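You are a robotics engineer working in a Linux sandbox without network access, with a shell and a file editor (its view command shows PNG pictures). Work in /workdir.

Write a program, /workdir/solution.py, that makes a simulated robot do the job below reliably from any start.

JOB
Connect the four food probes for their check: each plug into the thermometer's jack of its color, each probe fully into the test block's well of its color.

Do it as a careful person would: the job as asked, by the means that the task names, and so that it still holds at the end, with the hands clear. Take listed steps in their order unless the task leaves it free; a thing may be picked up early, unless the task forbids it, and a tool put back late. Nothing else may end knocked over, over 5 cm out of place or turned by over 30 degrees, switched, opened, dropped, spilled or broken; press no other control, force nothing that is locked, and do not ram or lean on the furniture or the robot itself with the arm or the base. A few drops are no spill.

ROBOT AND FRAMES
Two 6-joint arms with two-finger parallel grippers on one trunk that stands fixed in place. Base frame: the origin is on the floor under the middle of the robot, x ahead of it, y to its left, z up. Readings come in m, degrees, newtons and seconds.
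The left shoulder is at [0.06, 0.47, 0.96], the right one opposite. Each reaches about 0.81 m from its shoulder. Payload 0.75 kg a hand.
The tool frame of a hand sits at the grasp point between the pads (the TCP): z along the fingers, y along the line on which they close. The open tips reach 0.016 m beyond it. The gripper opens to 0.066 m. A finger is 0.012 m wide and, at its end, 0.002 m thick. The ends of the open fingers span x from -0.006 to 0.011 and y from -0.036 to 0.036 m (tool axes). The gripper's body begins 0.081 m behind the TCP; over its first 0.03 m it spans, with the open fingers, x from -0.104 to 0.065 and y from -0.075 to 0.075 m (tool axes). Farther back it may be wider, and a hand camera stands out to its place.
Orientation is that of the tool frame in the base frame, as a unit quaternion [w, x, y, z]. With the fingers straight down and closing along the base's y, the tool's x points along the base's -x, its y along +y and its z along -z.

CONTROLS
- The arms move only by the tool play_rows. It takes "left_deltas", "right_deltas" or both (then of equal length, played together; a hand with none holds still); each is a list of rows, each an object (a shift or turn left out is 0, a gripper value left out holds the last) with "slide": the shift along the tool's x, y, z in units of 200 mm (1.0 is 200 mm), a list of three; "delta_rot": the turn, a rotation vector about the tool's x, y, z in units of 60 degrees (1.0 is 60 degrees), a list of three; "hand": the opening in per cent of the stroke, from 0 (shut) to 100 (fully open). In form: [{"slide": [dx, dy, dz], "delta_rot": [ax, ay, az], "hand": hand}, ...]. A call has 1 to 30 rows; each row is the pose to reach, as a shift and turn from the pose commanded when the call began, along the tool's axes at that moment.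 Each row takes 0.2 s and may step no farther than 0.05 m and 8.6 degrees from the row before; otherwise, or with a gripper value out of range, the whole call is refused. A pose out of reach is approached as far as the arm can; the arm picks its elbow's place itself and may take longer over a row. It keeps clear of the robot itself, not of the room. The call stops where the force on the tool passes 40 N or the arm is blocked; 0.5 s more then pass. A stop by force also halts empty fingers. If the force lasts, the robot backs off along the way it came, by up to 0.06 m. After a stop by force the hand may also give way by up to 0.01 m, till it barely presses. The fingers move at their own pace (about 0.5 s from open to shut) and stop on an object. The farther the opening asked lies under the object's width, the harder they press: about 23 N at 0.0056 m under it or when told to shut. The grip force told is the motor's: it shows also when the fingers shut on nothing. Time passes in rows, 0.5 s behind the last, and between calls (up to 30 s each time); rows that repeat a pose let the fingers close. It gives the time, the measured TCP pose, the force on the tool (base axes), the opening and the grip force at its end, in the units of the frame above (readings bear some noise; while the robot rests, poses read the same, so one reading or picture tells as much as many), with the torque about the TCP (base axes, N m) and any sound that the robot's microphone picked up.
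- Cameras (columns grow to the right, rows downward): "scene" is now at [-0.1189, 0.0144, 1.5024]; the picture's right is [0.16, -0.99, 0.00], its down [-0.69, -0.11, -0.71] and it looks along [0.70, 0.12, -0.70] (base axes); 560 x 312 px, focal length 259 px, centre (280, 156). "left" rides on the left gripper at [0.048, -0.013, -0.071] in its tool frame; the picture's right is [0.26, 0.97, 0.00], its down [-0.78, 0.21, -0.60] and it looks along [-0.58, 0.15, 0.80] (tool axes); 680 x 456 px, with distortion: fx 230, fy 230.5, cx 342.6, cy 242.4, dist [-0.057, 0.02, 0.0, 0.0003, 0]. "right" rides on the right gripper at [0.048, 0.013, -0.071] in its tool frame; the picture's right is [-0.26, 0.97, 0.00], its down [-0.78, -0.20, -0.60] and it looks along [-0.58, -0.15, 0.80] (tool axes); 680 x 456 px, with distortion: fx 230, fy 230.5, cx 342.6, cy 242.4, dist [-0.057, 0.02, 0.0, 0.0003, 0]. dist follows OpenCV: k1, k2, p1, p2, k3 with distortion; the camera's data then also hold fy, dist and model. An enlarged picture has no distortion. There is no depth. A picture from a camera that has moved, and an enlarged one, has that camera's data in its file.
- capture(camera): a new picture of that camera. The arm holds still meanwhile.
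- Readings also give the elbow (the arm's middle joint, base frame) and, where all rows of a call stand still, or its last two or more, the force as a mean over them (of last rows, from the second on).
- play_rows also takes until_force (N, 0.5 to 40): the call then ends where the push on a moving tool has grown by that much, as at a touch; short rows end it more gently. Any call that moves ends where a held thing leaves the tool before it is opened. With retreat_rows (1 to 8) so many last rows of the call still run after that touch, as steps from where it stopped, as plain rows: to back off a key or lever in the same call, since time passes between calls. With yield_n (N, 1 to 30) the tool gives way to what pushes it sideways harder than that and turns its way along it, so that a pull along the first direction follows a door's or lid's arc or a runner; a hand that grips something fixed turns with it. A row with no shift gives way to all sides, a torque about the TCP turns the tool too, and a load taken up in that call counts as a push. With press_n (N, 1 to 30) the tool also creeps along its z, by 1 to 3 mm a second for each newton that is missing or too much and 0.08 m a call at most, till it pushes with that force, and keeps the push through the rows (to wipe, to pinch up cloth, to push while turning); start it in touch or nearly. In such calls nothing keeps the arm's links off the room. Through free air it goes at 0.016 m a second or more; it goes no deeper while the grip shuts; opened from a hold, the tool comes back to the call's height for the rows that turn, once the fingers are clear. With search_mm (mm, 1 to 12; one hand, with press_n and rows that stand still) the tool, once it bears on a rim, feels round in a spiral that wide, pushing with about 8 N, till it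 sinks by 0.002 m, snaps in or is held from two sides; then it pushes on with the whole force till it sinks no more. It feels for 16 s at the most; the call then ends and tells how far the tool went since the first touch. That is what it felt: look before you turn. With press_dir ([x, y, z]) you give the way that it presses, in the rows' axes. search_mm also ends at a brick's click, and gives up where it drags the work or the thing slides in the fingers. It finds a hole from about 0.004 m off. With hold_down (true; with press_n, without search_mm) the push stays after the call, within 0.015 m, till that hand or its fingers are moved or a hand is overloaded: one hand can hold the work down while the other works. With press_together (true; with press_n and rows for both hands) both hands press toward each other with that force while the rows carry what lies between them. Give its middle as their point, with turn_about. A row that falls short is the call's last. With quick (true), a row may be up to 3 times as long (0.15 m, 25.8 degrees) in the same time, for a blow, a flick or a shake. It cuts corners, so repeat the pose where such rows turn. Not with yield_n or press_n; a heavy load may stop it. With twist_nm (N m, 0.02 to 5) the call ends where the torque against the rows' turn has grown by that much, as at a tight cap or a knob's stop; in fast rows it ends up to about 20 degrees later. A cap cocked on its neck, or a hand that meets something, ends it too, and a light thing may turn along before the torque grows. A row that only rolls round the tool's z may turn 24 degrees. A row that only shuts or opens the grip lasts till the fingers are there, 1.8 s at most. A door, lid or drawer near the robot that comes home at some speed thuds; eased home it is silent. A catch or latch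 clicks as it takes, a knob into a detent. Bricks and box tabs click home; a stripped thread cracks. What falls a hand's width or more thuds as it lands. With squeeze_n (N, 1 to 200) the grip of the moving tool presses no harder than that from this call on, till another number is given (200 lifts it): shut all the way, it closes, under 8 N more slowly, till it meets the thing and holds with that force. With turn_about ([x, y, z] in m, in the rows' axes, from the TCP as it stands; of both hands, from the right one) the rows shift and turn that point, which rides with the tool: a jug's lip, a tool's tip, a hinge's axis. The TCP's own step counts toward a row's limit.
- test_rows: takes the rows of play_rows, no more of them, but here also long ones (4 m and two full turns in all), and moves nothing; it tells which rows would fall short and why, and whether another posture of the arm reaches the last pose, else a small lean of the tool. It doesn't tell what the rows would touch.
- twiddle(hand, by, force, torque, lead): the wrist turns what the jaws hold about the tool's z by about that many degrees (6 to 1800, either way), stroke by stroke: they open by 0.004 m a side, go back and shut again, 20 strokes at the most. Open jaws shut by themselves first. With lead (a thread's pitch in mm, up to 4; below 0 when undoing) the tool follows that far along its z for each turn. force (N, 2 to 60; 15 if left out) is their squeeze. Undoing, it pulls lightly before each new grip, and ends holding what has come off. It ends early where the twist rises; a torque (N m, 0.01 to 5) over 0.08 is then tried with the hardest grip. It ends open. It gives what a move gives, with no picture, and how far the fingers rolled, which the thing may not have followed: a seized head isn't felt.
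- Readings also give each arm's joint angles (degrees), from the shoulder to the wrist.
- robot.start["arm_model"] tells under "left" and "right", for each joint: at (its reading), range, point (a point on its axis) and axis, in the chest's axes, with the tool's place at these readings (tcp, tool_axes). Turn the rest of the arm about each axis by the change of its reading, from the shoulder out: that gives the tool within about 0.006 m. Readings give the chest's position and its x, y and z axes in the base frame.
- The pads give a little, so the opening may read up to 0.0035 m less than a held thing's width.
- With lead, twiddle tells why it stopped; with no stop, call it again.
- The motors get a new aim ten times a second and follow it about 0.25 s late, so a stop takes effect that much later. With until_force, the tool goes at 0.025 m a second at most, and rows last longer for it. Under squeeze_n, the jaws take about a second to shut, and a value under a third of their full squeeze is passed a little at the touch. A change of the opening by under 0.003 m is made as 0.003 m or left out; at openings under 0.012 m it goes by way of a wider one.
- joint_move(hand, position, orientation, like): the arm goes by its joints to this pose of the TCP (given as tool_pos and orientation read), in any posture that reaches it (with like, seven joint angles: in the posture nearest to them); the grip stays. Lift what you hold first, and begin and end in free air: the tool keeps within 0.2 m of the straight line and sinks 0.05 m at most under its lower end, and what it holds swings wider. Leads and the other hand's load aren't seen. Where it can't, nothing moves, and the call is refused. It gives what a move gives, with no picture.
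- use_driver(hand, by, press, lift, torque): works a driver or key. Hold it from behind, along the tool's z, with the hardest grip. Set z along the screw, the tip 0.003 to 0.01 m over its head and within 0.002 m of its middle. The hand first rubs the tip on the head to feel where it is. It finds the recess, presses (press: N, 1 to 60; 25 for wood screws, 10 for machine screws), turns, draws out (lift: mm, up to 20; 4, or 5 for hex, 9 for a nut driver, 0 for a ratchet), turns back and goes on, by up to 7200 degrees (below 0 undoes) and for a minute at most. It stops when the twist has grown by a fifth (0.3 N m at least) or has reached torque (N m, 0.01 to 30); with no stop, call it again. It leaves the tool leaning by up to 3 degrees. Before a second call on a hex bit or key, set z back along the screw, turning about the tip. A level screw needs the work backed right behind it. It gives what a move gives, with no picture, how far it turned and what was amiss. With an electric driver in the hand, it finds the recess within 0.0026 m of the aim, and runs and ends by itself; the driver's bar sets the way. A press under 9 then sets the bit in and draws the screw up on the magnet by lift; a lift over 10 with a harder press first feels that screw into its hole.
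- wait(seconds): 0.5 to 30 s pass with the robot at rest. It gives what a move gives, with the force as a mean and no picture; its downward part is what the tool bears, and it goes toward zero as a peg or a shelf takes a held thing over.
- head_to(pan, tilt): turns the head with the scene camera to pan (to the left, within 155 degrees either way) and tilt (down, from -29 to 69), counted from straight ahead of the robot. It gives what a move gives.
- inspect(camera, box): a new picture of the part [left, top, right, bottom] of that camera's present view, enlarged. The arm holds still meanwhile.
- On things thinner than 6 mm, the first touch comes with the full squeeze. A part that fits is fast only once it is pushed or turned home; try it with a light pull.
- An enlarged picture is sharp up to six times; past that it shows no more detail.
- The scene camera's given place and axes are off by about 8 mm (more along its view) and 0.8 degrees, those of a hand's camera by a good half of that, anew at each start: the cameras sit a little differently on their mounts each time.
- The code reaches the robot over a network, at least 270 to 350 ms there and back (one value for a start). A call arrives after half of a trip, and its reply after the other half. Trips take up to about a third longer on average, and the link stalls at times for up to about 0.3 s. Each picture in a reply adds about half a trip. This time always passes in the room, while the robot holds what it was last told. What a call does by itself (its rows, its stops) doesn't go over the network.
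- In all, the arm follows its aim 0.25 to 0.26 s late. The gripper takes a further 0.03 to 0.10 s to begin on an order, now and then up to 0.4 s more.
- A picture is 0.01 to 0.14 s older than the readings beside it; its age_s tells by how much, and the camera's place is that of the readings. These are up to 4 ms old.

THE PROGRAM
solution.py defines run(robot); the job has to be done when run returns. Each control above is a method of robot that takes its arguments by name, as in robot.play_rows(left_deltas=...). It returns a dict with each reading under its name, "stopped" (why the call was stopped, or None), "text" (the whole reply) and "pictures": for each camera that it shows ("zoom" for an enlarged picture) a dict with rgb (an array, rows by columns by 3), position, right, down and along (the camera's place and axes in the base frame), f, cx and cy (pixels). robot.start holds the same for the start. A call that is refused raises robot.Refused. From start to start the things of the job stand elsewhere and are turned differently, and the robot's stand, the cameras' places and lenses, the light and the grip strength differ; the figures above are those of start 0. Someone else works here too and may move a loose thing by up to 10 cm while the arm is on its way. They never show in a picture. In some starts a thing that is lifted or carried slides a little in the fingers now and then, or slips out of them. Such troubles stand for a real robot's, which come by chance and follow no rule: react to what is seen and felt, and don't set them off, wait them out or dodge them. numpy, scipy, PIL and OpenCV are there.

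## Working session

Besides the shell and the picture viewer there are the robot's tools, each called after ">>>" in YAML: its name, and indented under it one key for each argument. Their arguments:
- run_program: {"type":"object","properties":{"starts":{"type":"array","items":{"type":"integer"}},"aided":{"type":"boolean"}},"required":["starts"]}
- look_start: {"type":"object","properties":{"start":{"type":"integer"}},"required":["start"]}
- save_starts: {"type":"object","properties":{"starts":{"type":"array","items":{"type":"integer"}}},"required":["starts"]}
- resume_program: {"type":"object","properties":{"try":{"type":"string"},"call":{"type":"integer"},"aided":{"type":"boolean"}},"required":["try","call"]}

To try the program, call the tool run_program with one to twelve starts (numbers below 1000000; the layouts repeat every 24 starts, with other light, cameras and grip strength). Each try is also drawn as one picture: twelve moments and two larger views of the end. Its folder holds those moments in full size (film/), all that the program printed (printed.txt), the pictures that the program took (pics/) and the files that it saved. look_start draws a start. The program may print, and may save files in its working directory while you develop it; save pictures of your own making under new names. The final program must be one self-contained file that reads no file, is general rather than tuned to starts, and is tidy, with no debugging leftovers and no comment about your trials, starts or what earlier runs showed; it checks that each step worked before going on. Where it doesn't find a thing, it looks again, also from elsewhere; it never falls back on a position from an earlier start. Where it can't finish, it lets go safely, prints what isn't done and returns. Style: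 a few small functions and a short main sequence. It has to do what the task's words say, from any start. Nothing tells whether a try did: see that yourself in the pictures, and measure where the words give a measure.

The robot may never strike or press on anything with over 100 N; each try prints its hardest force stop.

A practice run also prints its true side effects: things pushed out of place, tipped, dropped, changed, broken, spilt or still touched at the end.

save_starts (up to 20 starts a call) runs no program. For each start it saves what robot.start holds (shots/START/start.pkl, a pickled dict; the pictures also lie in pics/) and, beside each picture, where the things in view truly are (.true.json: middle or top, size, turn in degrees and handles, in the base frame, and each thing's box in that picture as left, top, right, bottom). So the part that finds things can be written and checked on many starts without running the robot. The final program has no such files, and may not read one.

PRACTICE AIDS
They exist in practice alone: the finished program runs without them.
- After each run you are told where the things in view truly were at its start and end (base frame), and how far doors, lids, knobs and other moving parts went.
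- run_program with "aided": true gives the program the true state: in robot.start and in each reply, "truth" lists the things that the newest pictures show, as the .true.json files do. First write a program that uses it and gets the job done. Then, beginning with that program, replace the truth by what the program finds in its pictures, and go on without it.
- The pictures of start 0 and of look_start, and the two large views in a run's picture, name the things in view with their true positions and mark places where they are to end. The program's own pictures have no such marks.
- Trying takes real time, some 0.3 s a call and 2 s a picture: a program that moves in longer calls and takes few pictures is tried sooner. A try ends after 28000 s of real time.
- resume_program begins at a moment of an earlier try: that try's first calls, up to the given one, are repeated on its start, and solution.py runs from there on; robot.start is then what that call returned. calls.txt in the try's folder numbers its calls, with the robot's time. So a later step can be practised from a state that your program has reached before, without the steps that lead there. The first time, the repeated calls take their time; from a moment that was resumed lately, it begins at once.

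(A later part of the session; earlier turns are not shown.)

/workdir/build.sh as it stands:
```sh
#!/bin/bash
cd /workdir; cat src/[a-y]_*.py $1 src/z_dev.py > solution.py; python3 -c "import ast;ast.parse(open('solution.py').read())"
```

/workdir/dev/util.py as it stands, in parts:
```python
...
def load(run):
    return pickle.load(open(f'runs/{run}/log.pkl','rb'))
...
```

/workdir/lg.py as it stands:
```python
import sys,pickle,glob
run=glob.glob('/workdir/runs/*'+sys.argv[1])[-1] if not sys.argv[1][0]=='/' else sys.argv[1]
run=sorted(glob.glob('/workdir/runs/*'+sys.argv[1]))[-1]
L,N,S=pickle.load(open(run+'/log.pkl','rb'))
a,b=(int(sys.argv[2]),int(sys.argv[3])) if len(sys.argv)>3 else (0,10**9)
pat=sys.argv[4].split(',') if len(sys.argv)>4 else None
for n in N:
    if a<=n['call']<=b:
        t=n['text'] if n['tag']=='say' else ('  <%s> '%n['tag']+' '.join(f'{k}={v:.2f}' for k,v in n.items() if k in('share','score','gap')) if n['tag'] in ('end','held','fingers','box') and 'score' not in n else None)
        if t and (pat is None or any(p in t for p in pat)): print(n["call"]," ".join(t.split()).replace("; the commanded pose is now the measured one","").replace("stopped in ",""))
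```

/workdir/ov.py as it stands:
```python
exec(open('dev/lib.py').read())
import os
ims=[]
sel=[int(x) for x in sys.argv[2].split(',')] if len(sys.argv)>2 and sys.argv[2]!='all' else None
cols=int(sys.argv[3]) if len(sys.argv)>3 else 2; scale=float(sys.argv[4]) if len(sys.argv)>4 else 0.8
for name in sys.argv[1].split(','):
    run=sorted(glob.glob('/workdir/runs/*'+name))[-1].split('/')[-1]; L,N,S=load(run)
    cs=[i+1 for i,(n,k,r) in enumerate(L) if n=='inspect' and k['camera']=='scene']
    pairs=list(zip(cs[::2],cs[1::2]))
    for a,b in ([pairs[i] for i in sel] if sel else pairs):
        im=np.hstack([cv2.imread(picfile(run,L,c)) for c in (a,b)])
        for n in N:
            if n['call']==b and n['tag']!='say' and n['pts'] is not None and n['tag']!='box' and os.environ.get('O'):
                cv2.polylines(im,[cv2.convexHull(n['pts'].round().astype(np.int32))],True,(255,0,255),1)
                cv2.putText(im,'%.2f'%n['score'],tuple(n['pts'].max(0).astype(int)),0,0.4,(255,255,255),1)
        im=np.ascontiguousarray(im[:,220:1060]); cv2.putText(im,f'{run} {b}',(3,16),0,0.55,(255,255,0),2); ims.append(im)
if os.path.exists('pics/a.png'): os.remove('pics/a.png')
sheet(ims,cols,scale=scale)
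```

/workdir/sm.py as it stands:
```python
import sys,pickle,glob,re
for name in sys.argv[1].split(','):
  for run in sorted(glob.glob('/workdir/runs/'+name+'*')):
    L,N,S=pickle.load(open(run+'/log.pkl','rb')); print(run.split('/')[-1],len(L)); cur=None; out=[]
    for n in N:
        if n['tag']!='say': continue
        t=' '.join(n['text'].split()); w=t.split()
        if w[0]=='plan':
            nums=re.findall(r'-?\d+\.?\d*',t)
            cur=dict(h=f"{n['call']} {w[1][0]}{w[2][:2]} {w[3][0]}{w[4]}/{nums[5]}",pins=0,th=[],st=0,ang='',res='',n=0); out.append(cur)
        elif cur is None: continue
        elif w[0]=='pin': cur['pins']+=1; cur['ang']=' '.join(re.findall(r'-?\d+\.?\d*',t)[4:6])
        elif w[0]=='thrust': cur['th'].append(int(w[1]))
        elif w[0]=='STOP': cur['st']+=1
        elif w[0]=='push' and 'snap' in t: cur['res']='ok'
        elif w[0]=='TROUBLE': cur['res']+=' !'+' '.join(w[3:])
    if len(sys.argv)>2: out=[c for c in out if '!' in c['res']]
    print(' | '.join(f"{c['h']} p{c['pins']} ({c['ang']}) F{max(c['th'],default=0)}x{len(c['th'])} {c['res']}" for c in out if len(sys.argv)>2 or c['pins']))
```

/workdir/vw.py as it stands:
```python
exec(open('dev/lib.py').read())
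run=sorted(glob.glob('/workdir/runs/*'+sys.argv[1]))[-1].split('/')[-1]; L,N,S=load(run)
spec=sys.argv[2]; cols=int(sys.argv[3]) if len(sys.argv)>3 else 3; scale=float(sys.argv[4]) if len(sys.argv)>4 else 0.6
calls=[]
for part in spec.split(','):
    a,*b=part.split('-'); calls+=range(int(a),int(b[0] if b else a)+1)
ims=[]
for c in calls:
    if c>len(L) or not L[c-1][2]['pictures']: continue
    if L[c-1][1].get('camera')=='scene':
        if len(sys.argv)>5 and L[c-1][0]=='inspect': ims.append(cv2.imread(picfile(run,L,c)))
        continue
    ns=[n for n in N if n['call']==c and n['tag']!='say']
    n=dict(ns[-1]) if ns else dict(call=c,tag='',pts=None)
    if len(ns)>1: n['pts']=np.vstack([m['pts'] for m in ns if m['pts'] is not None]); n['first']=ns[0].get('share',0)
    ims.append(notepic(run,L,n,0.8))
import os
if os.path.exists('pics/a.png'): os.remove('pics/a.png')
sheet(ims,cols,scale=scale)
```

View /workdir/pics/a.png

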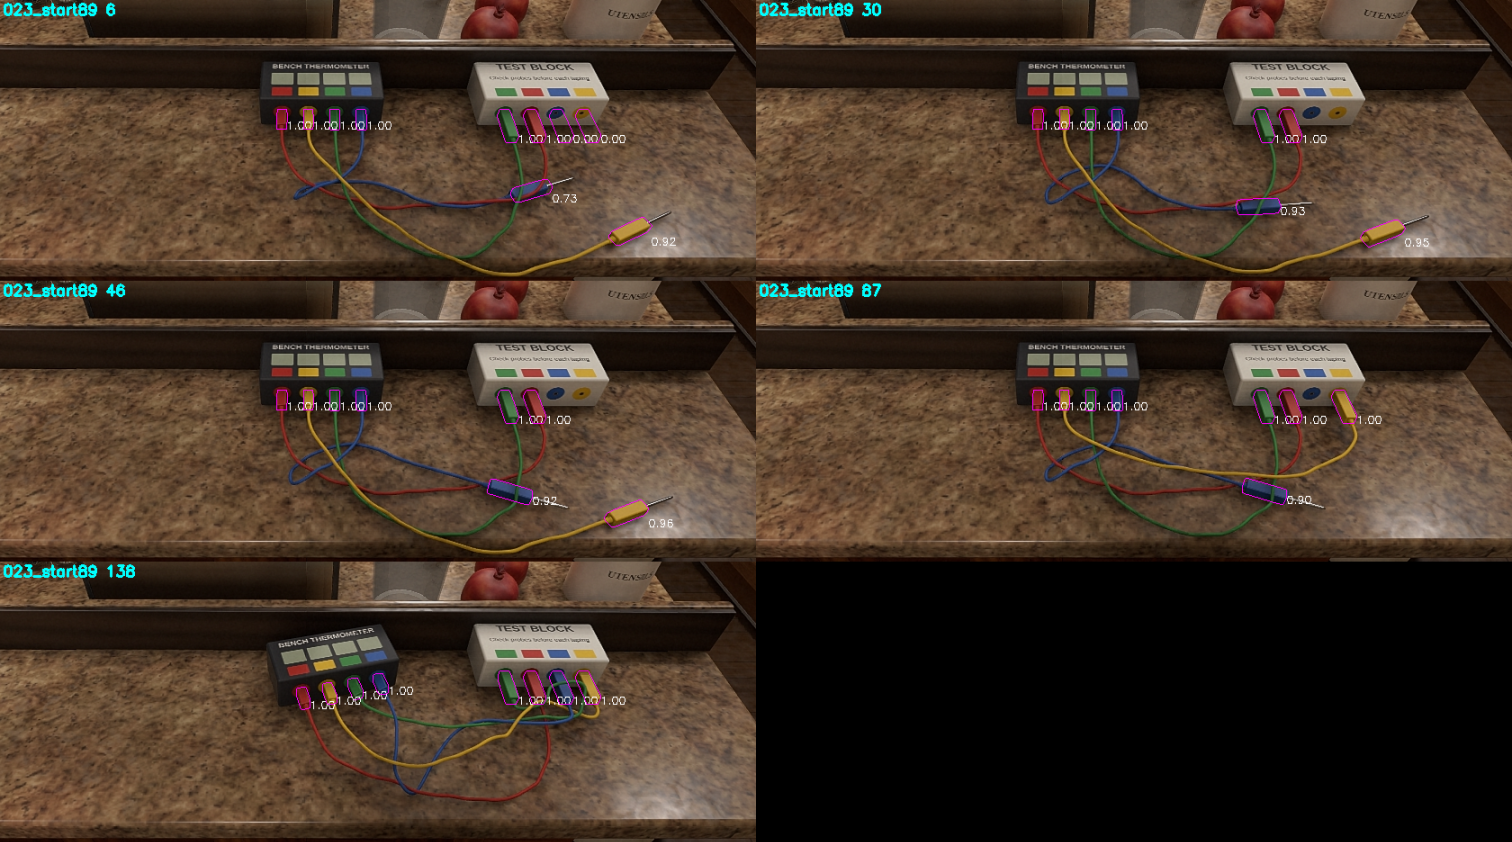

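```bash
cd /workdir && ./build.sh; python3 sm.py 022_start91 | cut -c1-700; python3 lg.py 022_start91 42 85 | cut -c1-170 | grep -v "crowd\|settle" | head -50; python3 vw.py 022_start91 55-80 3 0.62
```

```text
022_start91 422
42 bpl l36/-25. p2 (0.6 0.1) F0x0  !it or its socket is lost from sight | 72 bpl r12/0. p3 (-0.1 -0.2) F15x1 ok | 106 gpl r21/0. p3 (-0.1 0.) F20x2 ok | 144 ypl r12/0. p3 (-0.5 -0.9) F20x2 ok | 183 rpl r12/5. p3 (0.4 -0.7) F25x3 ok | 253 gpr r12/0. p3 (-0.2 0.1) F20x5 ok | 294 rpr r12/0. p3 (-0.4 0.1) F25x6 ok | 336 bpr r12/0. p4 (-0.6 -0.4) F20x6 ok | 381 ypr r12/0. p3 (-0.4 -0.) F15x4 ok
42 rest plug 0.0019
42 plan blue plug left 36 65 [0. 0. 0.] [-25. 0. 0.] at [-79.9 271.4 -23.5] [ 0. 0. 85.7]
44 <fingers> share=0.83
46 <box> share=0.96
46 box [14.2 11.3 -4.9] [ 0.4 2. -2.2] offset [-15. -14. 3.] skew [0. 0. 0.] [-0.3 -2.7 -1.2] 0.58
49 <end> share=0.84
49 end [5.8 8.6 0.2] [ 3.7 -0.2 -1.4]
51 <end> share=0.81
51 end [ 0.2 -1.5 -0.1] [ 3.1 -0.4 0.4]
53 gap 0.0121
55 <held> share=0.65 gap=12.10
55 hold [ 0.3 -0.7 0.4] [-0.2 -1.1 0.4] foreign 0.0
55 tips -3.5 -2.1
58 <held> share=0.73 gap=12.10
58 hold [ 0.6 -0. 0. ] [-0.2 -0.2 0.4] foreign 0.0
58 tips -4.1 -2.1
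60 pin [-18.5 -1.3 6.4] [-24.9 -0.2 0.1] slip [-0.5 0. 0. ] [ 0. -0.2 -0. ] 0.22 0.65
60 miss [ 0. -2.8 -2. ]
62 pin [-10.7 1.9 4.2] [-24.9 0.6 0.1] slip [-0. -0. -0.] [-0.1 0.6 0. ] 0.19 0.73
67 TROUBLE blue plug it or its socket is lost from sight
72 rest plug 0.0019
72 plan blue plug right 12 0 [0. 0. 0.] [0. 0. 0.] at [-87.4 -46. -23.5] [ 0. 0. -43.3]
74 <box> share=0.99
74 box [ 6.3 -7.1 -3.1] [-0.2 -0.7 -1.7] offset [-15. -14. -0.] skew [0. 0. 0.] [-1.1 2.4 -0.8] 0.7
77 <end> share=0.87
77 end [ 2.5 -2.6 -3.6] [-7.8 -0.6 0.6]
79 <end> share=0.87
79 end [-0.8 -1.7 2.5] [-8.2 -3.6 1.5]
81 gap 0.0121
83 <held> share=0.72 gap=12.10
83 hold [0.4 3.1 1.4] [ 0.6 -2.8 -0.9] foreign 0.0
83 tips 0.8 -5.8
```

View /workdir/pics/a.png

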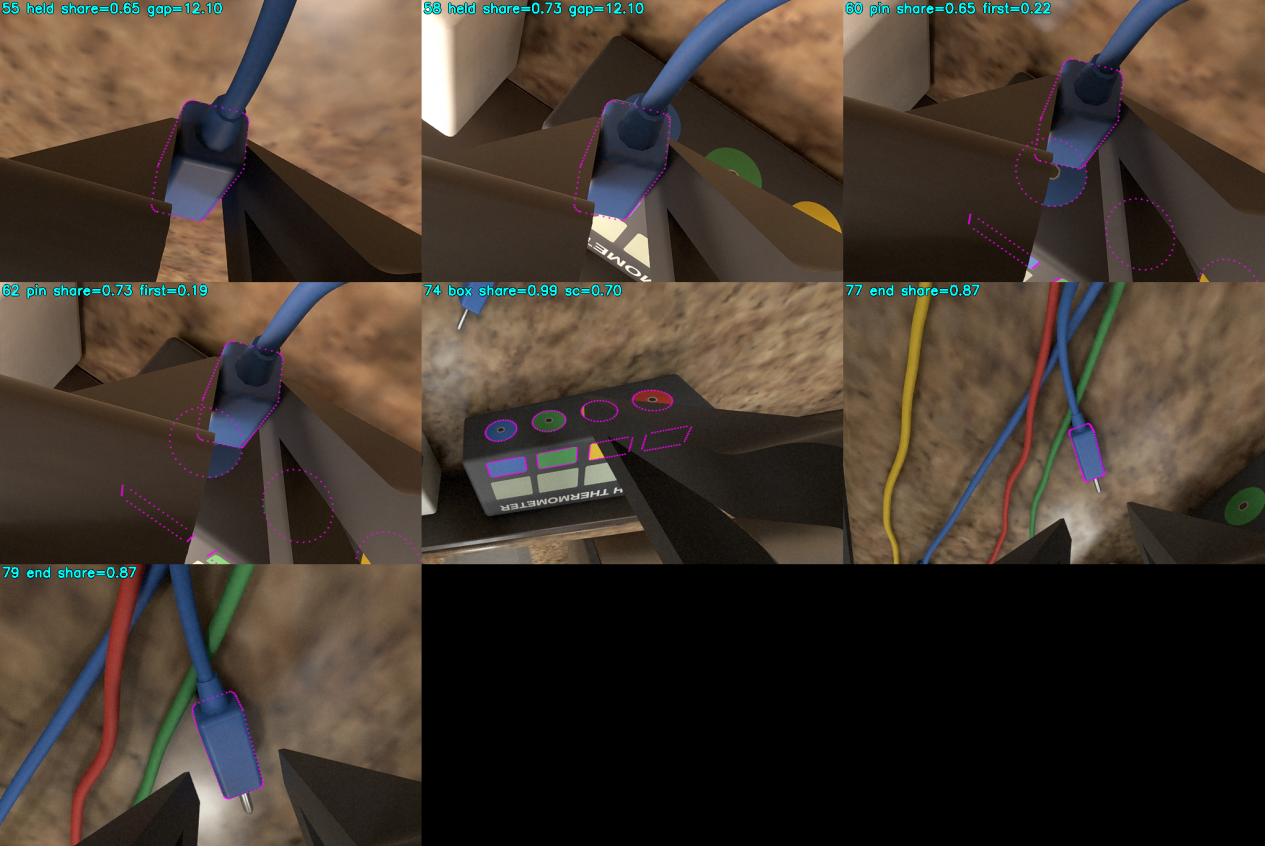

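>>> run_program:
  starts: [109,94,75,72,73,74,78,79,80,81]

```text
start 109: the program ran to its end; ended at 683 s after 458 calls; force stops 1, the hardest at 42 N; side effects: none; picture: runs/024_start109/film.png
truly, at the start (base frame, m): yellow lead middle [0.305, -0.117, 0.913]; yellow plug middle [0.299, 0.133, 0.916], turned -69.0 degrees; yellow probe middle [0.311, -0.394, 0.917], turned -148.0 degrees; blue lead middle [0.345, -0.125, 0.913]; blue plug middle [0.339, 0.125, 0.916], turned -80.0 degrees; blue probe middle [0.352, -0.401, 0.917], turned -152.0 degrees; red lead middle [0.395, -0.202, 0.913]; red plug middle [0.395, 0.048, 0.916], turned -115.0 degrees; red probe middle [0.394, -0.478, 0.917], turned -41.0 degrees; green lead middle [0.438, -0.122, 0.913]; green plug middle [0.44, 0.128, 0.916], turned -63.0 degrees; green probe middle [0.437, -0.399, 0.917], turned -103.0 degrees; test block middle [0.511, -0.34, 0.938], turned -95.0 degrees; pomegranate middle [0.65, -0.295, 0.954], turned -90.0 degrees; bench thermometer middle [0.511, -0.04, 0.938], turned -92.0 degrees; measuring jug middle [0.675, -0.16, 0.982], turned 20.0 degrees
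truly, at the end (base frame, m): yellow lead middle [0.376, -0.209, 0.93]; yellow plug middle [0.474, -0.025, 0.94], turned 89.0 degrees; yellow probe middle [0.478, -0.397, 0.94], turned 166.0 degrees; blue lead middle [0.346, -0.22, 0.923]; blue plug middle [0.473, -0.097, 0.94], turned 50.0 degrees; blue probe middle [0.478, -0.362, 0.94], turned -167.0 degrees; red lead middle [0.364, -0.155, 0.921]; red plug middle [0.472, 0.011, 0.94], turned -89.0 degrees; red probe middle [0.478, -0.325, 0.94], turned -138.0 degrees; green lead middle [0.342, -0.181, 0.922]; green plug middle [0.474, -0.061, 0.94], turned -89.0 degrees; green probe middle [0.477, -0.29, 0.94], turned -90.0 degrees; test block middle [0.524, -0.344, 0.938], turned -90.0 degrees
green plug: something lies in the fingers' way
yellow plug: it does not sit well in the fingers
yellow probe: stopped in row 1 (right hand): the force on the tool passed its limit at 42 N (the readings are from after the stop); the commanded pose is now the measured one
All plugs and probes are seated.

start 94: the program ran to its end; ended at 607 s after 400 calls; force stops 0; side effects: none; picture: runs/024_start94/film.png
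truly, at the start (base frame, m): yellow lead middle [0.261, -0.172, 0.913]; yellow plug middle [0.274, 0.078, 0.916], turned -70.0 degrees; yellow probe middle [0.248, -0.448, 0.917], turned -155.0 degrees; blue lead middle [0.305, -0.037, 0.914]; blue plug middle [0.326, 0.206, 0.916], turned -163.0 degrees; blue probe middle [0.385, -0.293, 0.918], turned -5.0 degrees; red lead middle [0.338, -0.17, 0.913]; red plug middle [0.336, 0.076, 0.916], turned -118.0 degrees; red probe middle [0.318, -0.444, 0.917], turned -110.0 degrees; green lead middle [0.365, -0.116, 0.913]; green plug middle [0.37, 0.134, 0.916], turned -53.0 degrees; green probe middle [0.359, -0.392, 0.917], turned -96.0 degrees; test block middle [0.465, -0.344, 0.938], turned -91.0 degrees; pomegranate middle [0.6, -0.295, 0.954], turned -90.0 degrees; bench thermometer middle [0.446, -0.025, 0.938], turned -85.0 degrees; measuring jug middle [0.625, -0.16, 0.982], turned 20.0 degrees
truly, at the end (base frame, m): yellow lead middle [0.339, -0.199, 0.932]; yellow plug middle [0.423, -0.002, 0.94], turned 91.0 degrees; yellow probe middle [0.428, -0.399, 0.94], turned -146.0 degrees; blue lead middle [0.301, -0.213, 0.923]; blue plug middle [0.424, -0.074, 0.94], turned -89.0 degrees; blue probe middle [0.428, -0.363, 0.94], turned -137.0 degrees; red lead middle [0.326, -0.145, 0.919]; red plug middle [0.424, 0.034, 0.94], turned -79.0 degrees; red probe middle [0.428, -0.327, 0.94], turned -111.0 degrees; green lead middle [0.304, -0.142, 0.921]; green plug middle [0.424, -0.038, 0.94], turned -89.0 degrees; green probe middle [0.428, -0.291, 0.94], turned -90.0 degrees; test block middle [0.474, -0.345, 0.938], turned -90.0 degrees; utensil crock middle [0.65, -0.5, 0.99], turned -90.0 degrees
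All plugs and probes are seated.

start 75: the program ran to its end; ended at 608 s after 396 calls; force stops 0; side effects: none; picture: runs/024_start75/film.png
truly, at the start (base frame, m): yellow lead middle [0.264, 0.003, 0.913]; yellow plug middle [0.262, 0.253, 0.916], turned -70.0 degrees; yellow probe middle [0.266, -0.274, 0.917], turned -149.0 degrees; blue lead middle [0.334, 0.099, 0.913]; blue plug middle [0.331, 0.342, 0.916], turned -100.0 degrees; blue probe middle [0.319, -0.171, 0.917], turned -147.0 degrees; red lead middle [0.348, -0.063, 0.914]; red plug middle [0.322, 0.183, 0.916], turned -116.0 degrees; red probe middle [0.335, -0.337, 0.917], turned -11.0 degrees; green lead middle [0.395, 0.028, 0.913]; green plug middle [0.413, 0.277, 0.916], turned -64.0 degrees; green probe middle [0.374, -0.248, 0.917], turned -107.0 degrees; bench thermometer middle [0.458, 0.117, 0.938], turned -92.0 degrees; test block middle [0.467, -0.2, 0.938], turned -93.0 degrees; pomegranate middle [0.6, -0.145, 0.954], turned -90.0 degrees; measuring jug middle [0.625, -0.01, 0.982], turned 20.0 degrees
truly, at the end (base frame, m): yellow lead middle [0.336, -0.057, 0.935]; yellow plug middle [0.424, 0.132, 0.94], turned -87.0 degrees; yellow probe middle [0.428, -0.256, 0.94], turned -57.0 degrees; blue lead middle [0.336, -0.065, 0.923]; blue plug middle [0.424, 0.06, 0.94], turned -95.0 degrees; blue probe middle [0.427, -0.219, 0.94], turned 22.0 degrees; red lead middle [0.323, -0.006, 0.92]; red plug middle [0.424, 0.168, 0.94], turned -73.0 degrees; red probe middle [0.428, -0.183, 0.94], turned -103.0 degrees; green lead middle [0.353, -0.003, 0.922]; green plug middle [0.424, 0.096, 0.94], turned 98.0 degrees; green probe middle [0.428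, -0.148, 0.94], turned -90.0 degrees; test block middle [0.474, -0.201, 0.938], turned -90.0 degrees
truly, parts that move: steel roll-top box lid turns from 0 (shut) to 78 (open) degrees: -0 at the start, -0 to -0 on the way, -0 at the end
All plugs and probes are seated.

start 72: the program ran to its end; ended at 599 s after 395 calls; force stops 0; side effects: none; picture: runs/024_start72/film.png
truly, at the start (base frame, m): yellow lead middle [0.309, 0.043, 0.913]; yellow plug middle [0.301, 0.293, 0.916], turned -69.0 degrees; yellow probe middle [0.32, -0.233, 0.917], turned -148.0 degrees; blue lead middle [0.347, 0.079, 0.913]; blue plug middle [0.337, 0.329, 0.916], turned -79.0 degrees; blue probe middle [0.359, -0.197, 0.917], turned -151.0 degrees; red lead middle [0.405, 0.003, 0.913]; red plug middle [0.398, 0.252, 0.916], turned -42.0 degrees; red probe middle [0.397, -0.271, 0.917], turned -102.0 degrees; green lead middle [0.393, 0.153, 0.914]; green plug middle [0.371, 0.402, 0.916], turned -119.0 degrees; green probe middle [0.419, -0.121, 0.917], turned -85.0 degrees; bench thermometer middle [0.5, 0.2, 0.938], turned -91.0 degrees; test block middle [0.511, -0.074, 0.938], turned -87.0 degrees; measuring jug middle [0.675, 0.04, 0.982], turned 20.0 degrees
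truly, at the end (base frame, m): yellow lead middle [0.364, 0.045, 0.928]; yellow plug middle [0.473, 0.216, 0.94], turned 37.0 degrees; yellow probe middle [0.478, -0.126, 0.94], turned -145.0 degrees; blue lead middle [0.342, 0.035, 0.922]; blue plug middle [0.474, 0.144, 0.94], turned -7.0 degrees; blue probe middle [0.478, -0.09, 0.94], turned -170.0 degrees; red lead middle [0.37, 0.103, 0.92]; red plug middle [0.474, 0.252, 0.94], turned -45.0 degrees; red probe middle [0.478, -0.055, 0.94], turned 94.0 degrees; green lead middle [0.363, 0.129, 0.924]; green plug middle [0.474, 0.18, 0.94], turned -82.0 degrees; green probe middle [0.478, -0.018, 0.94], turned -90.0 degrees
All plugs and probes are seated.

start 73: the program ran to its end; ended at 657 s after 435 calls; force stops 0; side effects: none; picture: runs/024_start73/film.png
truly, at the start (base frame, m): yellow lead middle [0.248, -0.001, 0.913]; yellow plug middle [0.25, 0.249, 0.916], turned -71.0 degrees; yellow probe middle [0.246, -0.277, 0.917], turned -150.0 degrees; blue lead middle [0.286, 0.114, 0.913]; blue plug middle [0.269, 0.363, 0.916], turned -78.0 degrees; blue probe middle [0.305, -0.162, 0.917], turned -150.0 degrees; red lead middle [0.357, -0.054, 0.913]; red plug middle [0.359, 0.196, 0.916], turned 38.0 degrees; red probe middle [0.353, -0.331, 0.917], turned 26.0 degrees; green lead middle [0.371, 0.097, 0.913]; green plug middle [0.357, 0.346, 0.916], turned -63.0 degrees; green probe middle [0.383, -0.179, 0.917], turned -141.0 degrees; bench thermometer middle [0.444, 0.133, 0.938], turned -87.0 degrees; test block middle [0.466, -0.193, 0.938], turned -91.0 degrees; pomegranate middle [0.6, -0.145, 0.954], turned -90.0 degrees; measuring jug middle [0.625, -0.01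, 0.982], turned 20.0 degrees
truly, at the end (base frame, m): yellow lead middle [0.344, -0.045, 0.932]; yellow plug middle [0.424, 0.155, 0.94], turned -44.0 degrees; yellow probe middle [0.428, -0.248, 0.94], turned 129.0 degrees; blue lead middle [0.302, -0.056, 0.921]; blue plug middle [0.424, 0.083, 0.94], turned 53.0 degrees; blue probe middle [0.427, -0.212, 0.94], turned -108.0 degrees; red lead middle [0.328, 0.009, 0.92]; red plug middle [0.423, 0.191, 0.94], turned -82.0 degrees; red probe middle [0.428, -0.176, 0.94], turned -109.0 degrees; green lead middle [0.383, -0.031, 0.919]; green plug middle [0.424, 0.119, 0.94], turned -79.0 degrees; green probe middle [0.428, -0.141, 0.94], turned -90.0 degrees
truly, parts that move: steel roll-top box lid turns from 0 (shut) to 78 (open) degrees: -0 at the start, -0 to -0 on the way, -0 at the end
yellow probe: it or its socket is lost from sight
All plugs and probes are seated.

start 74: the program ran to its end; ended at 582 s after 391 calls; force stops 0; side effects: none; picture: runs/024_start74/film.png
truly, at the start (base frame, m): yellow lead middle [0.251, -0.093, 0.913]; yellow plug middle [0.256, 0.157, 0.916], turned -72.0 degrees; yellow probe middle [0.246, -0.369, 0.917], turned -151.0 degrees; blue lead middle [0.295, -0.018, 0.913]; blue plug middle [0.28, 0.232, 0.916], turned -79.0 degrees; blue probe middle [0.311, -0.293, 0.917], turned -152.0 degrees; red lead middle [0.347, -0.071, 0.913]; red plug middle [0.346, 0.179, 0.916], turned -116.0 degrees; red probe middle [0.346, -0.348, 0.917], turned -25.0 degrees; green lead middle [0.328, 0.06, 0.914]; green plug middle [0.291, 0.307, 0.916], turned -62.0 degrees; green probe middle [0.369, -0.213, 0.917], turned -62.0 degrees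; bench thermometer middle [0.446, 0.056, 0.938], turned -96.0 degrees; test block middle [0.448, -0.237, 0.938], turned -91.0 degrees; measuring jug middle [0.625, -0.06, 0.982], turned 20.0 degrees; pomegranate middle [0.6, -0.195, 0.954], turned -90.0 degrees
truly, at the end (base frame, m): yellow lead middle [0.32, -0.111, 0.929]; yellow plug middle [0.423, 0.067, 0.94], turned -65.0 degrees; yellow probe middle [0.428, -0.292, 0.94], turned -47.0 degrees; blue lead middle [0.294, -0.121, 0.922]; blue plug middle [0.424, -0.004, 0.94], turned -85.0 degrees; blue probe middle [0.427, -0.256, 0.94], turned -130.0 degrees; red lead middle [0.312, -0.057, 0.92]; red plug middle [0.424, 0.104, 0.94], turned -76.0 degrees; red probe middle [0.428, -0.22, 0.94], turned -110.0 degrees; green lead middle [0.293, -0.062, 0.921]; green plug middle [0.424, 0.032, 0.94], turned -30.0 degrees; green probe middle [0.428, -0.184, 0.94], turned -123.0 degrees; test block middle [0.474, -0.238, 0.938], turned -90.0 degrees; utensil crock middle [0.65, -0.4, 0.99], turned -90.0 degrees
All plugs and probes are seated.

start 78: the program ran to its end; ended at 649 s after 427 calls; force stops 0; side effects: none; picture: runs/024_start78/film.png
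truly, at the start (base frame, m): yellow lead middle [0.298, 0.048, 0.913]; yellow plug middle [0.297, 0.298, 0.916], turned -70.0 degrees; yellow probe middle [0.299, -0.228, 0.917], turned -149.0 degrees; blue lead middle [0.379, 0.151, 0.913]; blue plug middle [0.393, 0.401, 0.916], turned 73.0 degrees; blue probe middle [0.364, -0.125, 0.917], turned 93.0 degrees; red lead middle [0.394, 0.035, 0.913]; red plug middle [0.395, 0.285, 0.916], turned 158.0 degrees; red probe middle [0.399, -0.241, 0.917], turned 71.0 degrees; green lead middle [0.436, 0.101, 0.913]; green plug middle [0.436, 0.351, 0.916], turned -63.0 degrees; green probe middle [0.436, -0.175, 0.917], turned -103.0 degrees; bench thermometer middle [0.499, 0.162, 0.938], turned -83.0 degrees; test block middle [0.502, -0.129, 0.938], turned -93.0 degrees; measuring jug middle [0.675, 0.04, 0.982], turned 20.0 degrees
truly, at the end (base frame, m): yellow lead middle [0.374, 0.006, 0.928]; yellow plug middle [0.474, 0.186, 0.94], turned -87.0 degrees; yellow probe middle [0.478, -0.186, 0.94], turned 179.0 degrees; blue lead middle [0.351, -0.029, 0.923]; blue plug middle [0.474, 0.114, 0.94], turned -60.0 degrees; blue probe middle [0.478, -0.15, 0.94], turned 167.0 degrees; red lead middle [0.365, 0.057, 0.92]; red plug middle [0.473, 0.222, 0.94], turned -75.0 degrees; red probe middle [0.478, -0.114, 0.94], turned -151.0 degrees; green lead middle [0.375, 0.057, 0.934]; green plug middle [0.474, 0.15, 0.94], turned -86.0 degrees; green probe middle [0.478, -0.079, 0.94], turned -90.0 degrees
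truly, parts that move: steel roll-top box lid turns from 0 (shut) to 78 (open) degrees: -0 at the start, -0 to -0 on the way, -0 at the end
yellow plug: something lies in the fingers' way
yellow plug: something lies in the fingers' way
All plugs and probes are seated.

start 79: the program ran to its end; ended at 271 s after 177 calls; force stops 1, the hardest at 48 N; side effects: none; picture: runs/024_start79/film.png
truly, at the start (base frame, m): yellow lead middle [0.299, -0.092, 0.913]; yellow plug middle [0.298, 0.158, 0.916], turned -70.0 degrees; yellow probe middle [0.301, -0.368, 0.917], turned -149.0 degrees; blue lead middle [0.323, 0.014, 0.913]; blue plug middle [0.302, 0.264, 0.916], turned -77.0 degrees; blue probe middle [0.347, -0.261, 0.917], turned -149.0 degrees; red lead middle [0.392, -0.039, 0.913]; red plug middle [0.392, 0.211, 0.916], turned -115.0 degrees; red probe middle [0.39, -0.315, 0.917], turned -41.0 degrees; green lead middle [0.46, 0.041, 0.913]; green plug middle [0.482, 0.29, 0.916], turned -110.0 degrees; green probe middle [0.439, -0.234, 0.917], turned 34.0 degrees; bench thermometer middle [0.513, 0.083, 0.939], turned -92.0 degrees; test block middle [0.514, -0.225, 0.938], turned -92.0 degrees; pomegranate middle [0.65, -0.195, 0.954], turned -90.0 degrees; measuring jug middle [0.675, -0.06, 0.982], turned 20.0 degrees
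truly, at the end (base frame, m): yellow lead middle [0.299, -0.092, 0.913]; yellow plug middle [0.298, 0.158, 0.916], turned 87.0 degrees; yellow probe middle [0.301, -0.368, 0.917], turned 160.0 degrees; blue lead middle [0.341, -0.121, 0.92]; blue plug middle [0.498, -0.053, 0.942], turned -29.0 degrees; blue probe middle [0.355, -0.293, 0.917], turned -92.0 degrees; red lead middle [0.38, -0.039, 0.913]; red plug middle [0.391, 0.209, 0.916], turned -106.0 degrees; red probe middle [0.39, -0.315, 0.917], turned -33.0 degrees; green lead middle [0.447, -0.071, 0.92]; green plug middle [0.412, 0.004, 0.976], turned -128.0 degrees; green probe middle [0.431, -0.277, 0.917], turned 170.0 degrees; test block middle [0.514, -0.225, 0.938], turned -92.0 degrees
truly, parts that move: steel roll-top box lid turns from 0 (shut) to 78 (open) degrees: -0 at the start, -0 to -0 on the way, -0 at the end
green plug: it or its socket is lost from sight
green plug: it or its socket is lost from sight
the thermometer and the test block are not both in sight
Not connected: green plug, red plug, yellow plug, green probe, red probe, blue probe, yellow probe

start 80: the program ran to its end; ended at 181 s after 121 calls; force stops 1, the hardest at 44 N; side effects: none; picture: runs/024_start80/film.png
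truly, at the start (base frame, m): yellow lead middle [0.271, 0.116, 0.913]; yellow plug middle [0.271, 0.366, 0.916], turned -71.0 degrees; yellow probe middle [0.272, -0.161, 0.917], turned -150.0 degrees; blue lead middle [0.314, 0.068, 0.913]; blue plug middle [0.317, 0.318, 0.916], turned -82.0 degrees; blue probe middle [0.31, -0.208, 0.917], turned -176.0 degrees; red lead middle [0.335, -0.06, 0.913]; red plug middle [0.354, 0.19, 0.916], turned 94.0 degrees; red probe middle [0.311, -0.335, 0.917], turned 38.0 degrees; green lead middle [0.412, 0.024, 0.913]; green plug middle [0.418, 0.272, 0.918], turned -92.0 degrees; green probe middle [0.403, -0.252, 0.917], turned -148.0 degrees; bench thermometer middle [0.448, 0.111, 0.939], turned -79.0 degrees; test block middle [0.467, -0.132, 0.938], turned -89.0 degrees; pomegranate middle [0.6, -0.145, 0.954], turned -90.0 degrees; measuring jug middle [0.625, -0.01, 0.982], turned 20.0 degrees
truly, at the end (base frame, m): yellow lead middle [0.271, 0.116, 0.913]; yellow plug middle [0.271, 0.366, 0.916], turned -66.0 degrees; yellow probe middle [0.272, -0.161, 0.917], turned 148.0 degrees; blue lead middle [0.299, -0.044, 0.921]; blue plug middle [0.435, -0.003, 0.942], turned -172.0 degrees; blue probe middle [0.31, -0.23, 0.917], turned -147.0 degrees; red lead middle [0.336, -0.06, 0.913]; red plug middle [0.354, 0.189, 0.916], turned -138.0 degrees; red probe middle [0.311, -0.336, 0.917], turned -7.0 degrees; green lead middle [0.393, -0.013, 0.92]; green plug middle [0.381, 0.105, 0.979], turned 106.0 degrees; green probe middle [0.399, -0.261, 0.917], turned -169.0 degrees
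truly, parts that move: steel roll-top box lid turns from 0 (shut) to 78 (open) degrees: -0 at the start, -0 to -0 on the way, -0 at the end
green plug: it or its socket is lost from sight
the thermometer and the test block are not both in sight
Not connected: green plug, red plug, yellow plug, green probe, red probe, blue probe, yellow probe

start 81: the program ran to its end; ended at 838 s after 559 calls; force stops 1, the hardest at 55 N; side effects: none; picture: runs/024_start81/film.png
truly, at the start (base frame, m): yellow lead middle [0.327, -0.031, 0.913]; yellow plug middle [0.33, 0.219, 0.916], turned -71.0 degrees; yellow probe middle [0.324, -0.308, 0.917], turned -150.0 degrees; blue lead middle [0.367, -0.046, 0.913]; blue plug middle [0.378, 0.204, 0.916], turned -84.0 degrees; blue probe middle [0.357, -0.322, 0.917], turned -156.0 degrees; red lead middle [0.387, -0.128, 0.913]; red plug middle [0.386, 0.122, 0.916], turned -115.0 degrees; red probe middle [0.388, -0.404, 0.917], turned -41.0 degrees; green lead middle [0.45, 0.016, 0.913]; green plug middle [0.454, 0.266, 0.916], turned -64.0 degrees; green probe middle [0.445, -0.26, 0.917], turned -104.0 degrees; bench thermometer middle [0.506, 0.035, 0.938], turned -89.0 degrees; test block middle [0.513, -0.278, 0.938], turned -88.0 degrees; pomegranate middle [0.65, -0.245, 0.954], turned -90.0 degrees; measuring jug middle [0.675, -0.11, 0.982], turned 20.0 degrees
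truly, at the end (base frame, m): yellow lead middle [0.34, -0.116, 0.922]; yellow plug middle [0.473, 0.054, 0.94], turned -59.0 degrees; yellow probe middle [0.394, -0.341, 0.917], turned -107.0 degrees; blue lead middle [0.348, -0.151, 0.925]; blue plug middle [0.473, -0.018, 0.94], turned -89.0 degrees; blue probe middle [0.478, -0.296, 0.94], turned -142.0 degrees; red lead middle [0.37, -0.082, 0.92]; red plug middle [0.474, 0.09, 0.94], turned -79.0 degrees; red probe middle [0.478, -0.259, 0.94], turned -123.0 degrees; green lead middle [0.345, -0.095, 0.922]; green plug middle [0.474, 0.018, 0.94], turned -88.0 degrees; green probe middle [0.478, -0.224, 0.94], turned 139.0 degrees; test block middle [0.524, -0.278, 0.938], turned -90.0 degrees
truly, parts that move: steel roll-top box lid turns from 0 (shut) to 78 (open) degrees: -0 at the start, -0 to -0 on the way, -0 at the end
blue probe: the fingers did not get it alone
blue probe: stopped in row 4 (right hand): the force on the tool passed its limit at 55 N (the readings are from after the stop); the commanded pose is now the measured one
yellow probe: it or its socket is lost from sight
yellow probe: it or its socket is lost from sight
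yellow probe: it or its socket is lost from sight
yellow probe: it or its socket is lost from sight
yellow probe: it or its socket is lost from sight
yellow probe: it or its socket is lost from sight
Not connected: yellow probe
```

```bash
cd /workdir && python3 sm.py 024_start79 | cut -c1-600; python3 sm.py 024_start80 | cut -c1-600; python3 lg.py 024_start80 0 95 | cut -c1-150 | grep -v "crowd\|settle\|<" | head -90; python3 ov.py 024_start79,024_start80 all 3 0.6
```

```text
024_start79 177
37 bpl l15/-5. p5 (0.6 -0.5) F20x2 ok | 83 gpl l12/0. p1 (-0.9 -0.6) F0x0  !it or its socket is lost from sight | 136 gpl l12/-10. p1 (-1. -1.7) F0x0  !it or its socket is lost from sight
024_start80 121
38 bpl l12/0. p5 (0. -0.6) F15x1 ok | 81 gpl l12/0. p1 (-0.3 -1.3) F0x0  !it or its socket is lost from sight
6 rest plug -inf
10 box [23.9 -0.1 1.3] [ 3.7 0.9 -0.6] offset [-25. -3. -4.] skew [0. 0. 0.] [ 1.6 -2.8 -2. ] 0.42
14 push [ 4.6 -1.5 0.4] [-1.2 0.2 0.7] 0.176
15 push [ 5.5 -4.2 -0.5] [-4.2 0.1 0.7] 0.173
16 push [ 5.8 -5.4 -0.2] [-5.6 -0.2 0.9] 0.172
17 push [ 8.6 -4.7 0.6] [-5.4 -0.9 0.1] 0.172
18 push [ 9.2 -5.5 0.5] [-8.6 0.5 0.1] 0.17
19 push [ 9.3 -5.8 0.5] [-8.1 -0.3 0.3] 0.169
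20 push [13.8 -5.4 2.5] [-8.3 -2.5 0.9] 0.169
21 push [14.4 -7.1 1.1] [-8.8 -0.6 0.6] 0.167
22 push [14.5 -7.2 1.1] [-11. -1.9 2.2] 0.166
23 push [19.2 -3.1 1.6] [-9.5 -1.5 1.6] 0.165
24 push [25. -0.1 0.9] [-8.3 0.6 -0.4] 0.163
25 push [26.2 -3.5 -0.6] [-10.2 -0.2 0.7] 0.16
26 push [26.5 -5.3 0. ] [-11.9 -0.5 0.3] 0.159
27 push [26.6 -6.8 0.7] [-15.2 -0.2 0.5] 0.158
28 push [26.8 -7.8 0.9] [-18.4 -1.4 0.4] 0.158
29 ease [ 26.2 -10.3 0.6] [-1.2 1.1 -0.3]
38 rest plug 0.0038
38 plan blue plug left 12 0 [0. 0. 0.] [0. 0. 0.] at [-103.9 197.7 -23.5] [ 0. 0. 84.1]
40 box [-5.1 0.3 -1.1] [ 0.7 0.6 -0.5] offset [-20. -2. -3.] skew [0. 0. 0.] [ 2.2 -3.4 -2.6] 0.8
43 end [10.8 10.1 -2.9] [ 2.9 -0.7 3.1]
45 end [-6. 0.2 0.6] [-0.3 -4.1 -0.6]
47 gap 0.0119
49 hold [-1.4 -1.3 -0.2] [-0.2 -6. 0. ] foreign 0.0
49 tips -1.7 -4.5
52 hold [-0.1 -0. 0.1] [-0. 0.5 0.2] foreign 0.0
52 tips -1.6 -4.6
54 pin [-17.2 -3.9 17.4] [-0.3 0.4 -0.4] slip [ 0.1 0. -0.1] [ 0. -0.1 -0.1] 0.94 0.6
54 miss [ 0. -3. 1.4]
56 pin [-7. 0.4 4.1] [0.5 0. 0.3] slip [-0. 0. 0.1] [0. 0. 0.] 0.98 0.71
56 miss [ 0. 0.5 -2.4]
58 pin [-6.3 1.7 4.9] [0.4 0.1 0.1] slip [-0.1 0. 0.1] [0. 0. 0.] 0.98 0.68
58 miss [ 0. 1.7 -0.9]
60 pin [-6.3 1. 6.3] [ 0.3 -0. 0. ] slip [ 0. 0. -0.] [ 0. -0.1 0. ] 0.98 0.66
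60 miss [0. 1. 0.5]
62 push [1.7 0. 0.1] [-0.7 -0.1 1.2] 0.042
63 push [ 3.1 0.2 -0.5] [-0.8 -0.5 2.3] 0.041
64 push [ 3.3 0.1 -0.4] [-3.1 1.7 0.9] 0.04
65 push [ 4.8 0.1 -0.1] [-4.1 -0.3 0.1] 0.04
66 push [ 7. 0.4 -0.1] [-0.5 -3.4 0.2] 0.039
67 pin [ 7.5 0. -0.6] [-0.1 0. -0.6] slip [-0.1 -0.1 0.2] [-0. 0.1 -0. ] 0.97 0.5
68 push [ 7.5 0.1 -0.2] [-3.5 4.3 0.1] 0.037
69 push [ 8.5 -0.1 -0.5] [-0.3 -2.5 3.2] 0.036
70 push [ 9. -0.2 -0.5] [-5.7 1.4 1. ] 0.035
71 push [ 9.7 -0.1 -0.3] [-7.7 -0.4 2.2] 0.035
71 thrust 15
72 push [14.1 0.4 -0.8] [-6.7 -1.8 1.1] snap 0.035
73 ease [13.9 0.8 -0.6] [ 1.5 -3.2 2.5]
81 rest plug 0.0036
81 plan green plug left 12 0 [0. 0. 0.] [0. 0. 0.] at [ 16.8 161.9 -23.5] [ 0. 0. 96.1]
83 box [-0.2 -0.2 0.5] [ 0.1 -0.2 0.1] offset [-20. -1. -4.] skew [0. 0. 0.] [ 2.3 -3.2 -2.5] 0.89
86 end [12.2 8. -3.5] [-1.7 -3.6 0.4]
88 end [-5.2 0.1 0.9] [-0.7 -4.6 0.2]
93 gap 0.0119
95 hold [-2.3 1.4 0.5] [-0.1 -4.2 -0. ] foreign 0.0
95 tips -1.8 -5.3
```

View /workdir/pics/a.png

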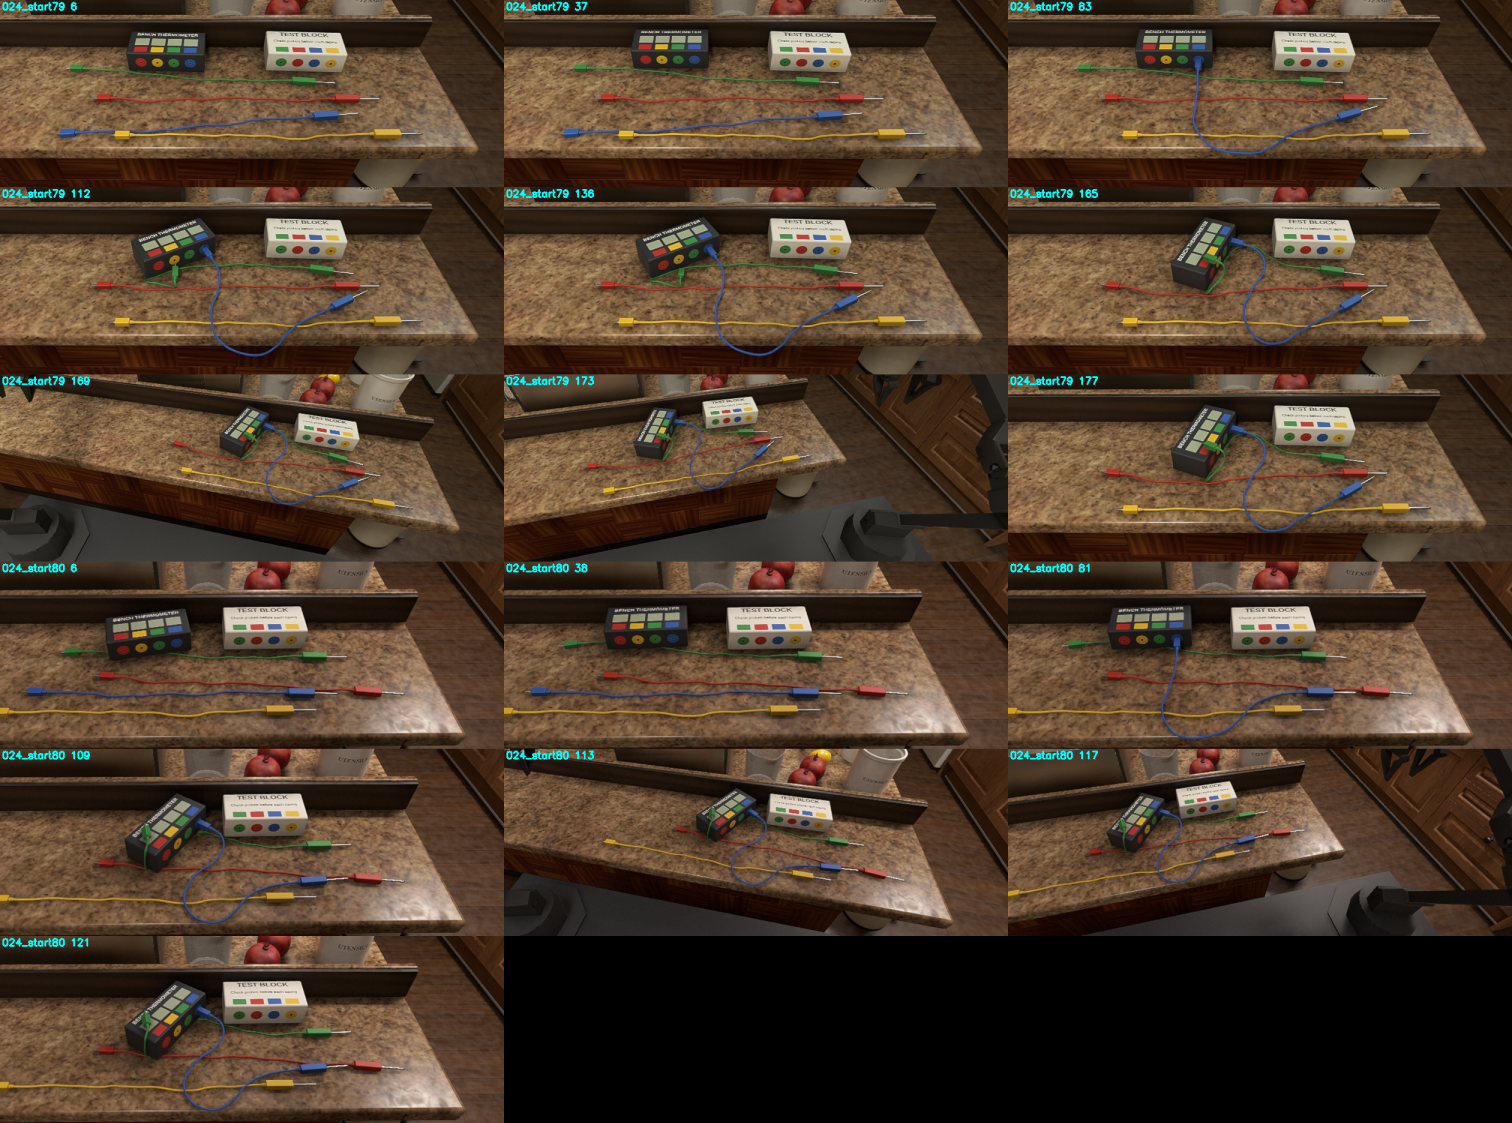

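```bash
cd /workdir && python3 - <<'EOF'
import json,glob,numpy as np
for s in range(24):
    T={}
    for f in glob.glob(f'shots/{s}/pics/*.true.json'):
        d=json.load(open(f)); 
        for t in (d if isinstance(d,list) else d.get('things',d)): T[t['name']]=t
    if s==0: print(T['green lead'], T['bench thermometer'])
    out=[]
    for b in ('bench thermometer','test block'):
        if b not in T: continue
        t=T[b]; yaw=np.radians(t['yaw']+90); c=np.array(t['centre']); R=np.array([[np.cos(yaw),-np.sin(yaw)],[np.sin(yaw),np.cos(yaw)]])
        best=[]
        for col in ('green','red','blue','yellow'):
            if col+' plug' not in T or col+' probe' not in T: continue
            p,q=np.array(T[col+' plug']['centre'][:2]),np.array(T[col+' probe']['centre'][:2]); m=np.array(T[col+' lead']['centre'][:2])
            P=np.vstack([np.linspace(p,m,50),np.linspace(m,q,50)]); Q=(P-c[:2])@R; Q=Q[abs(Q[:,1])<0.085]
            if len(Q): best.append((round(1e3*(Q[:,0].max()+0.039)),col))
        out.append(f"{b[:5]} z={c[2]:.4f} {max(best) if best else ''}")
    print(s,*out)
EOF
```

```text
{'name': 'green lead', 'centre': [0.393, 0.153, 0.914], 'corners': [[0.417, -0.072, 0.917], [0.371, 0.379, 0.916], [0.371, 0.379, 0.916], [0.417, -0.072, 0.917]], 'top_z': 0.917, 'box': [116, 147, 424, 218]} {'name': 'bench thermometer', 'centre': [0.5, 0.2, 0.938], 'size': [0.17, 0.078, 0.056], 'yaw': -91.0, 'tilt': 0, 'foot_top_z': [0.91, 0.966], 'box': [242, 221, 367, 306]}
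0 bench z=0.9380 (-58, 'red') test  z=0.9380 (-55, 'green')
1 bench z=0.9380 (-36, 'green') test  z=0.9380 (-44, 'green')
2 bench z=0.9380 (-52, 'red') test  z=0.9380 (-40, 'green')
3 bench z=0.9380 (-14, 'green') test  z=0.9380 (-48, 'green')
4 bench z=0.9380 (-17, 'red') test  z=0.9380 (-29, 'green')
5 bench z=0.9380 (-51, 'red') test  z=0.9380 (-54, 'green')
6 bench z=0.9380 (-14, 'green') test  z=0.9380 (-25, 'green')
7 bench z=0.9390 (-4, 'green') test  z=0.9380 (-32, 'green')
8 bench z=0.9390 (23, 'green') test  z=0.9380 (-17, 'green')
9 bench z=0.9380 (-14, 'green') test  z=0.9380 (-25, 'green')
10 bench z=0.9380 (-12, 'green') test  z=0.9380 (-26, 'green')
11 bench z=0.9380 (-34, 'green') test  z=0.9380 (-50, 'green')
12 bench z=0.9380 (-40, 'green') test  z=0.9380 (-45, 'green')
13 bench z=0.9380 (-31, 'green') test  z=0.9380 (-30, 'green')
14 bench z=0.9380 (-23, 'green') test  z=0.9380 (-28, 'green')
15 bench z=0.9380 (-32, 'green') test  z=0.9380 (-27, 'green')
16 bench z=0.9380 (-30, 'green') test  z=0.9380 (-45, 'green')
17 bench z=0.9380 (-15, 'green') test  z=0.9380 (-35, 'green')
18 bench z=0.9380 (-37, 'green') test  z=0.9380 (-54, 'green')
19 bench z=0.9380 (-66, 'green') test  z=0.9380 (-37, 'green')
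20 bench z=0.9380 (-27, 'green') test  z=0.9380 (-22, 'green')
21 bench z=0.9380 (-33, 'green') test  z=0.9380 (-26, 'green')
22 bench z=0.9380 (-32, 'green') test  z=0.9380 (-42, 'blue')
23 bench z=0.9380 (-28, 'green') test  z=0.9380 (-34, 'green')
```

```bash
cd /workdir && python3 vw.py 024_start79 10,39,85,88,90,97 3 0.7; cp pics/a.png pics/b.png;  python3 vw.py 024_start80 10,40,83,86,88,95 3 0.7; python3 -c "
import cv2,numpy as np
a,b=cv2.imread('pics/b.png'),cv2.imread('pics/a.png'); cv2.imwrite('pics/a.png',np.vstack([a,b]))"
```

```text
(no output)
```

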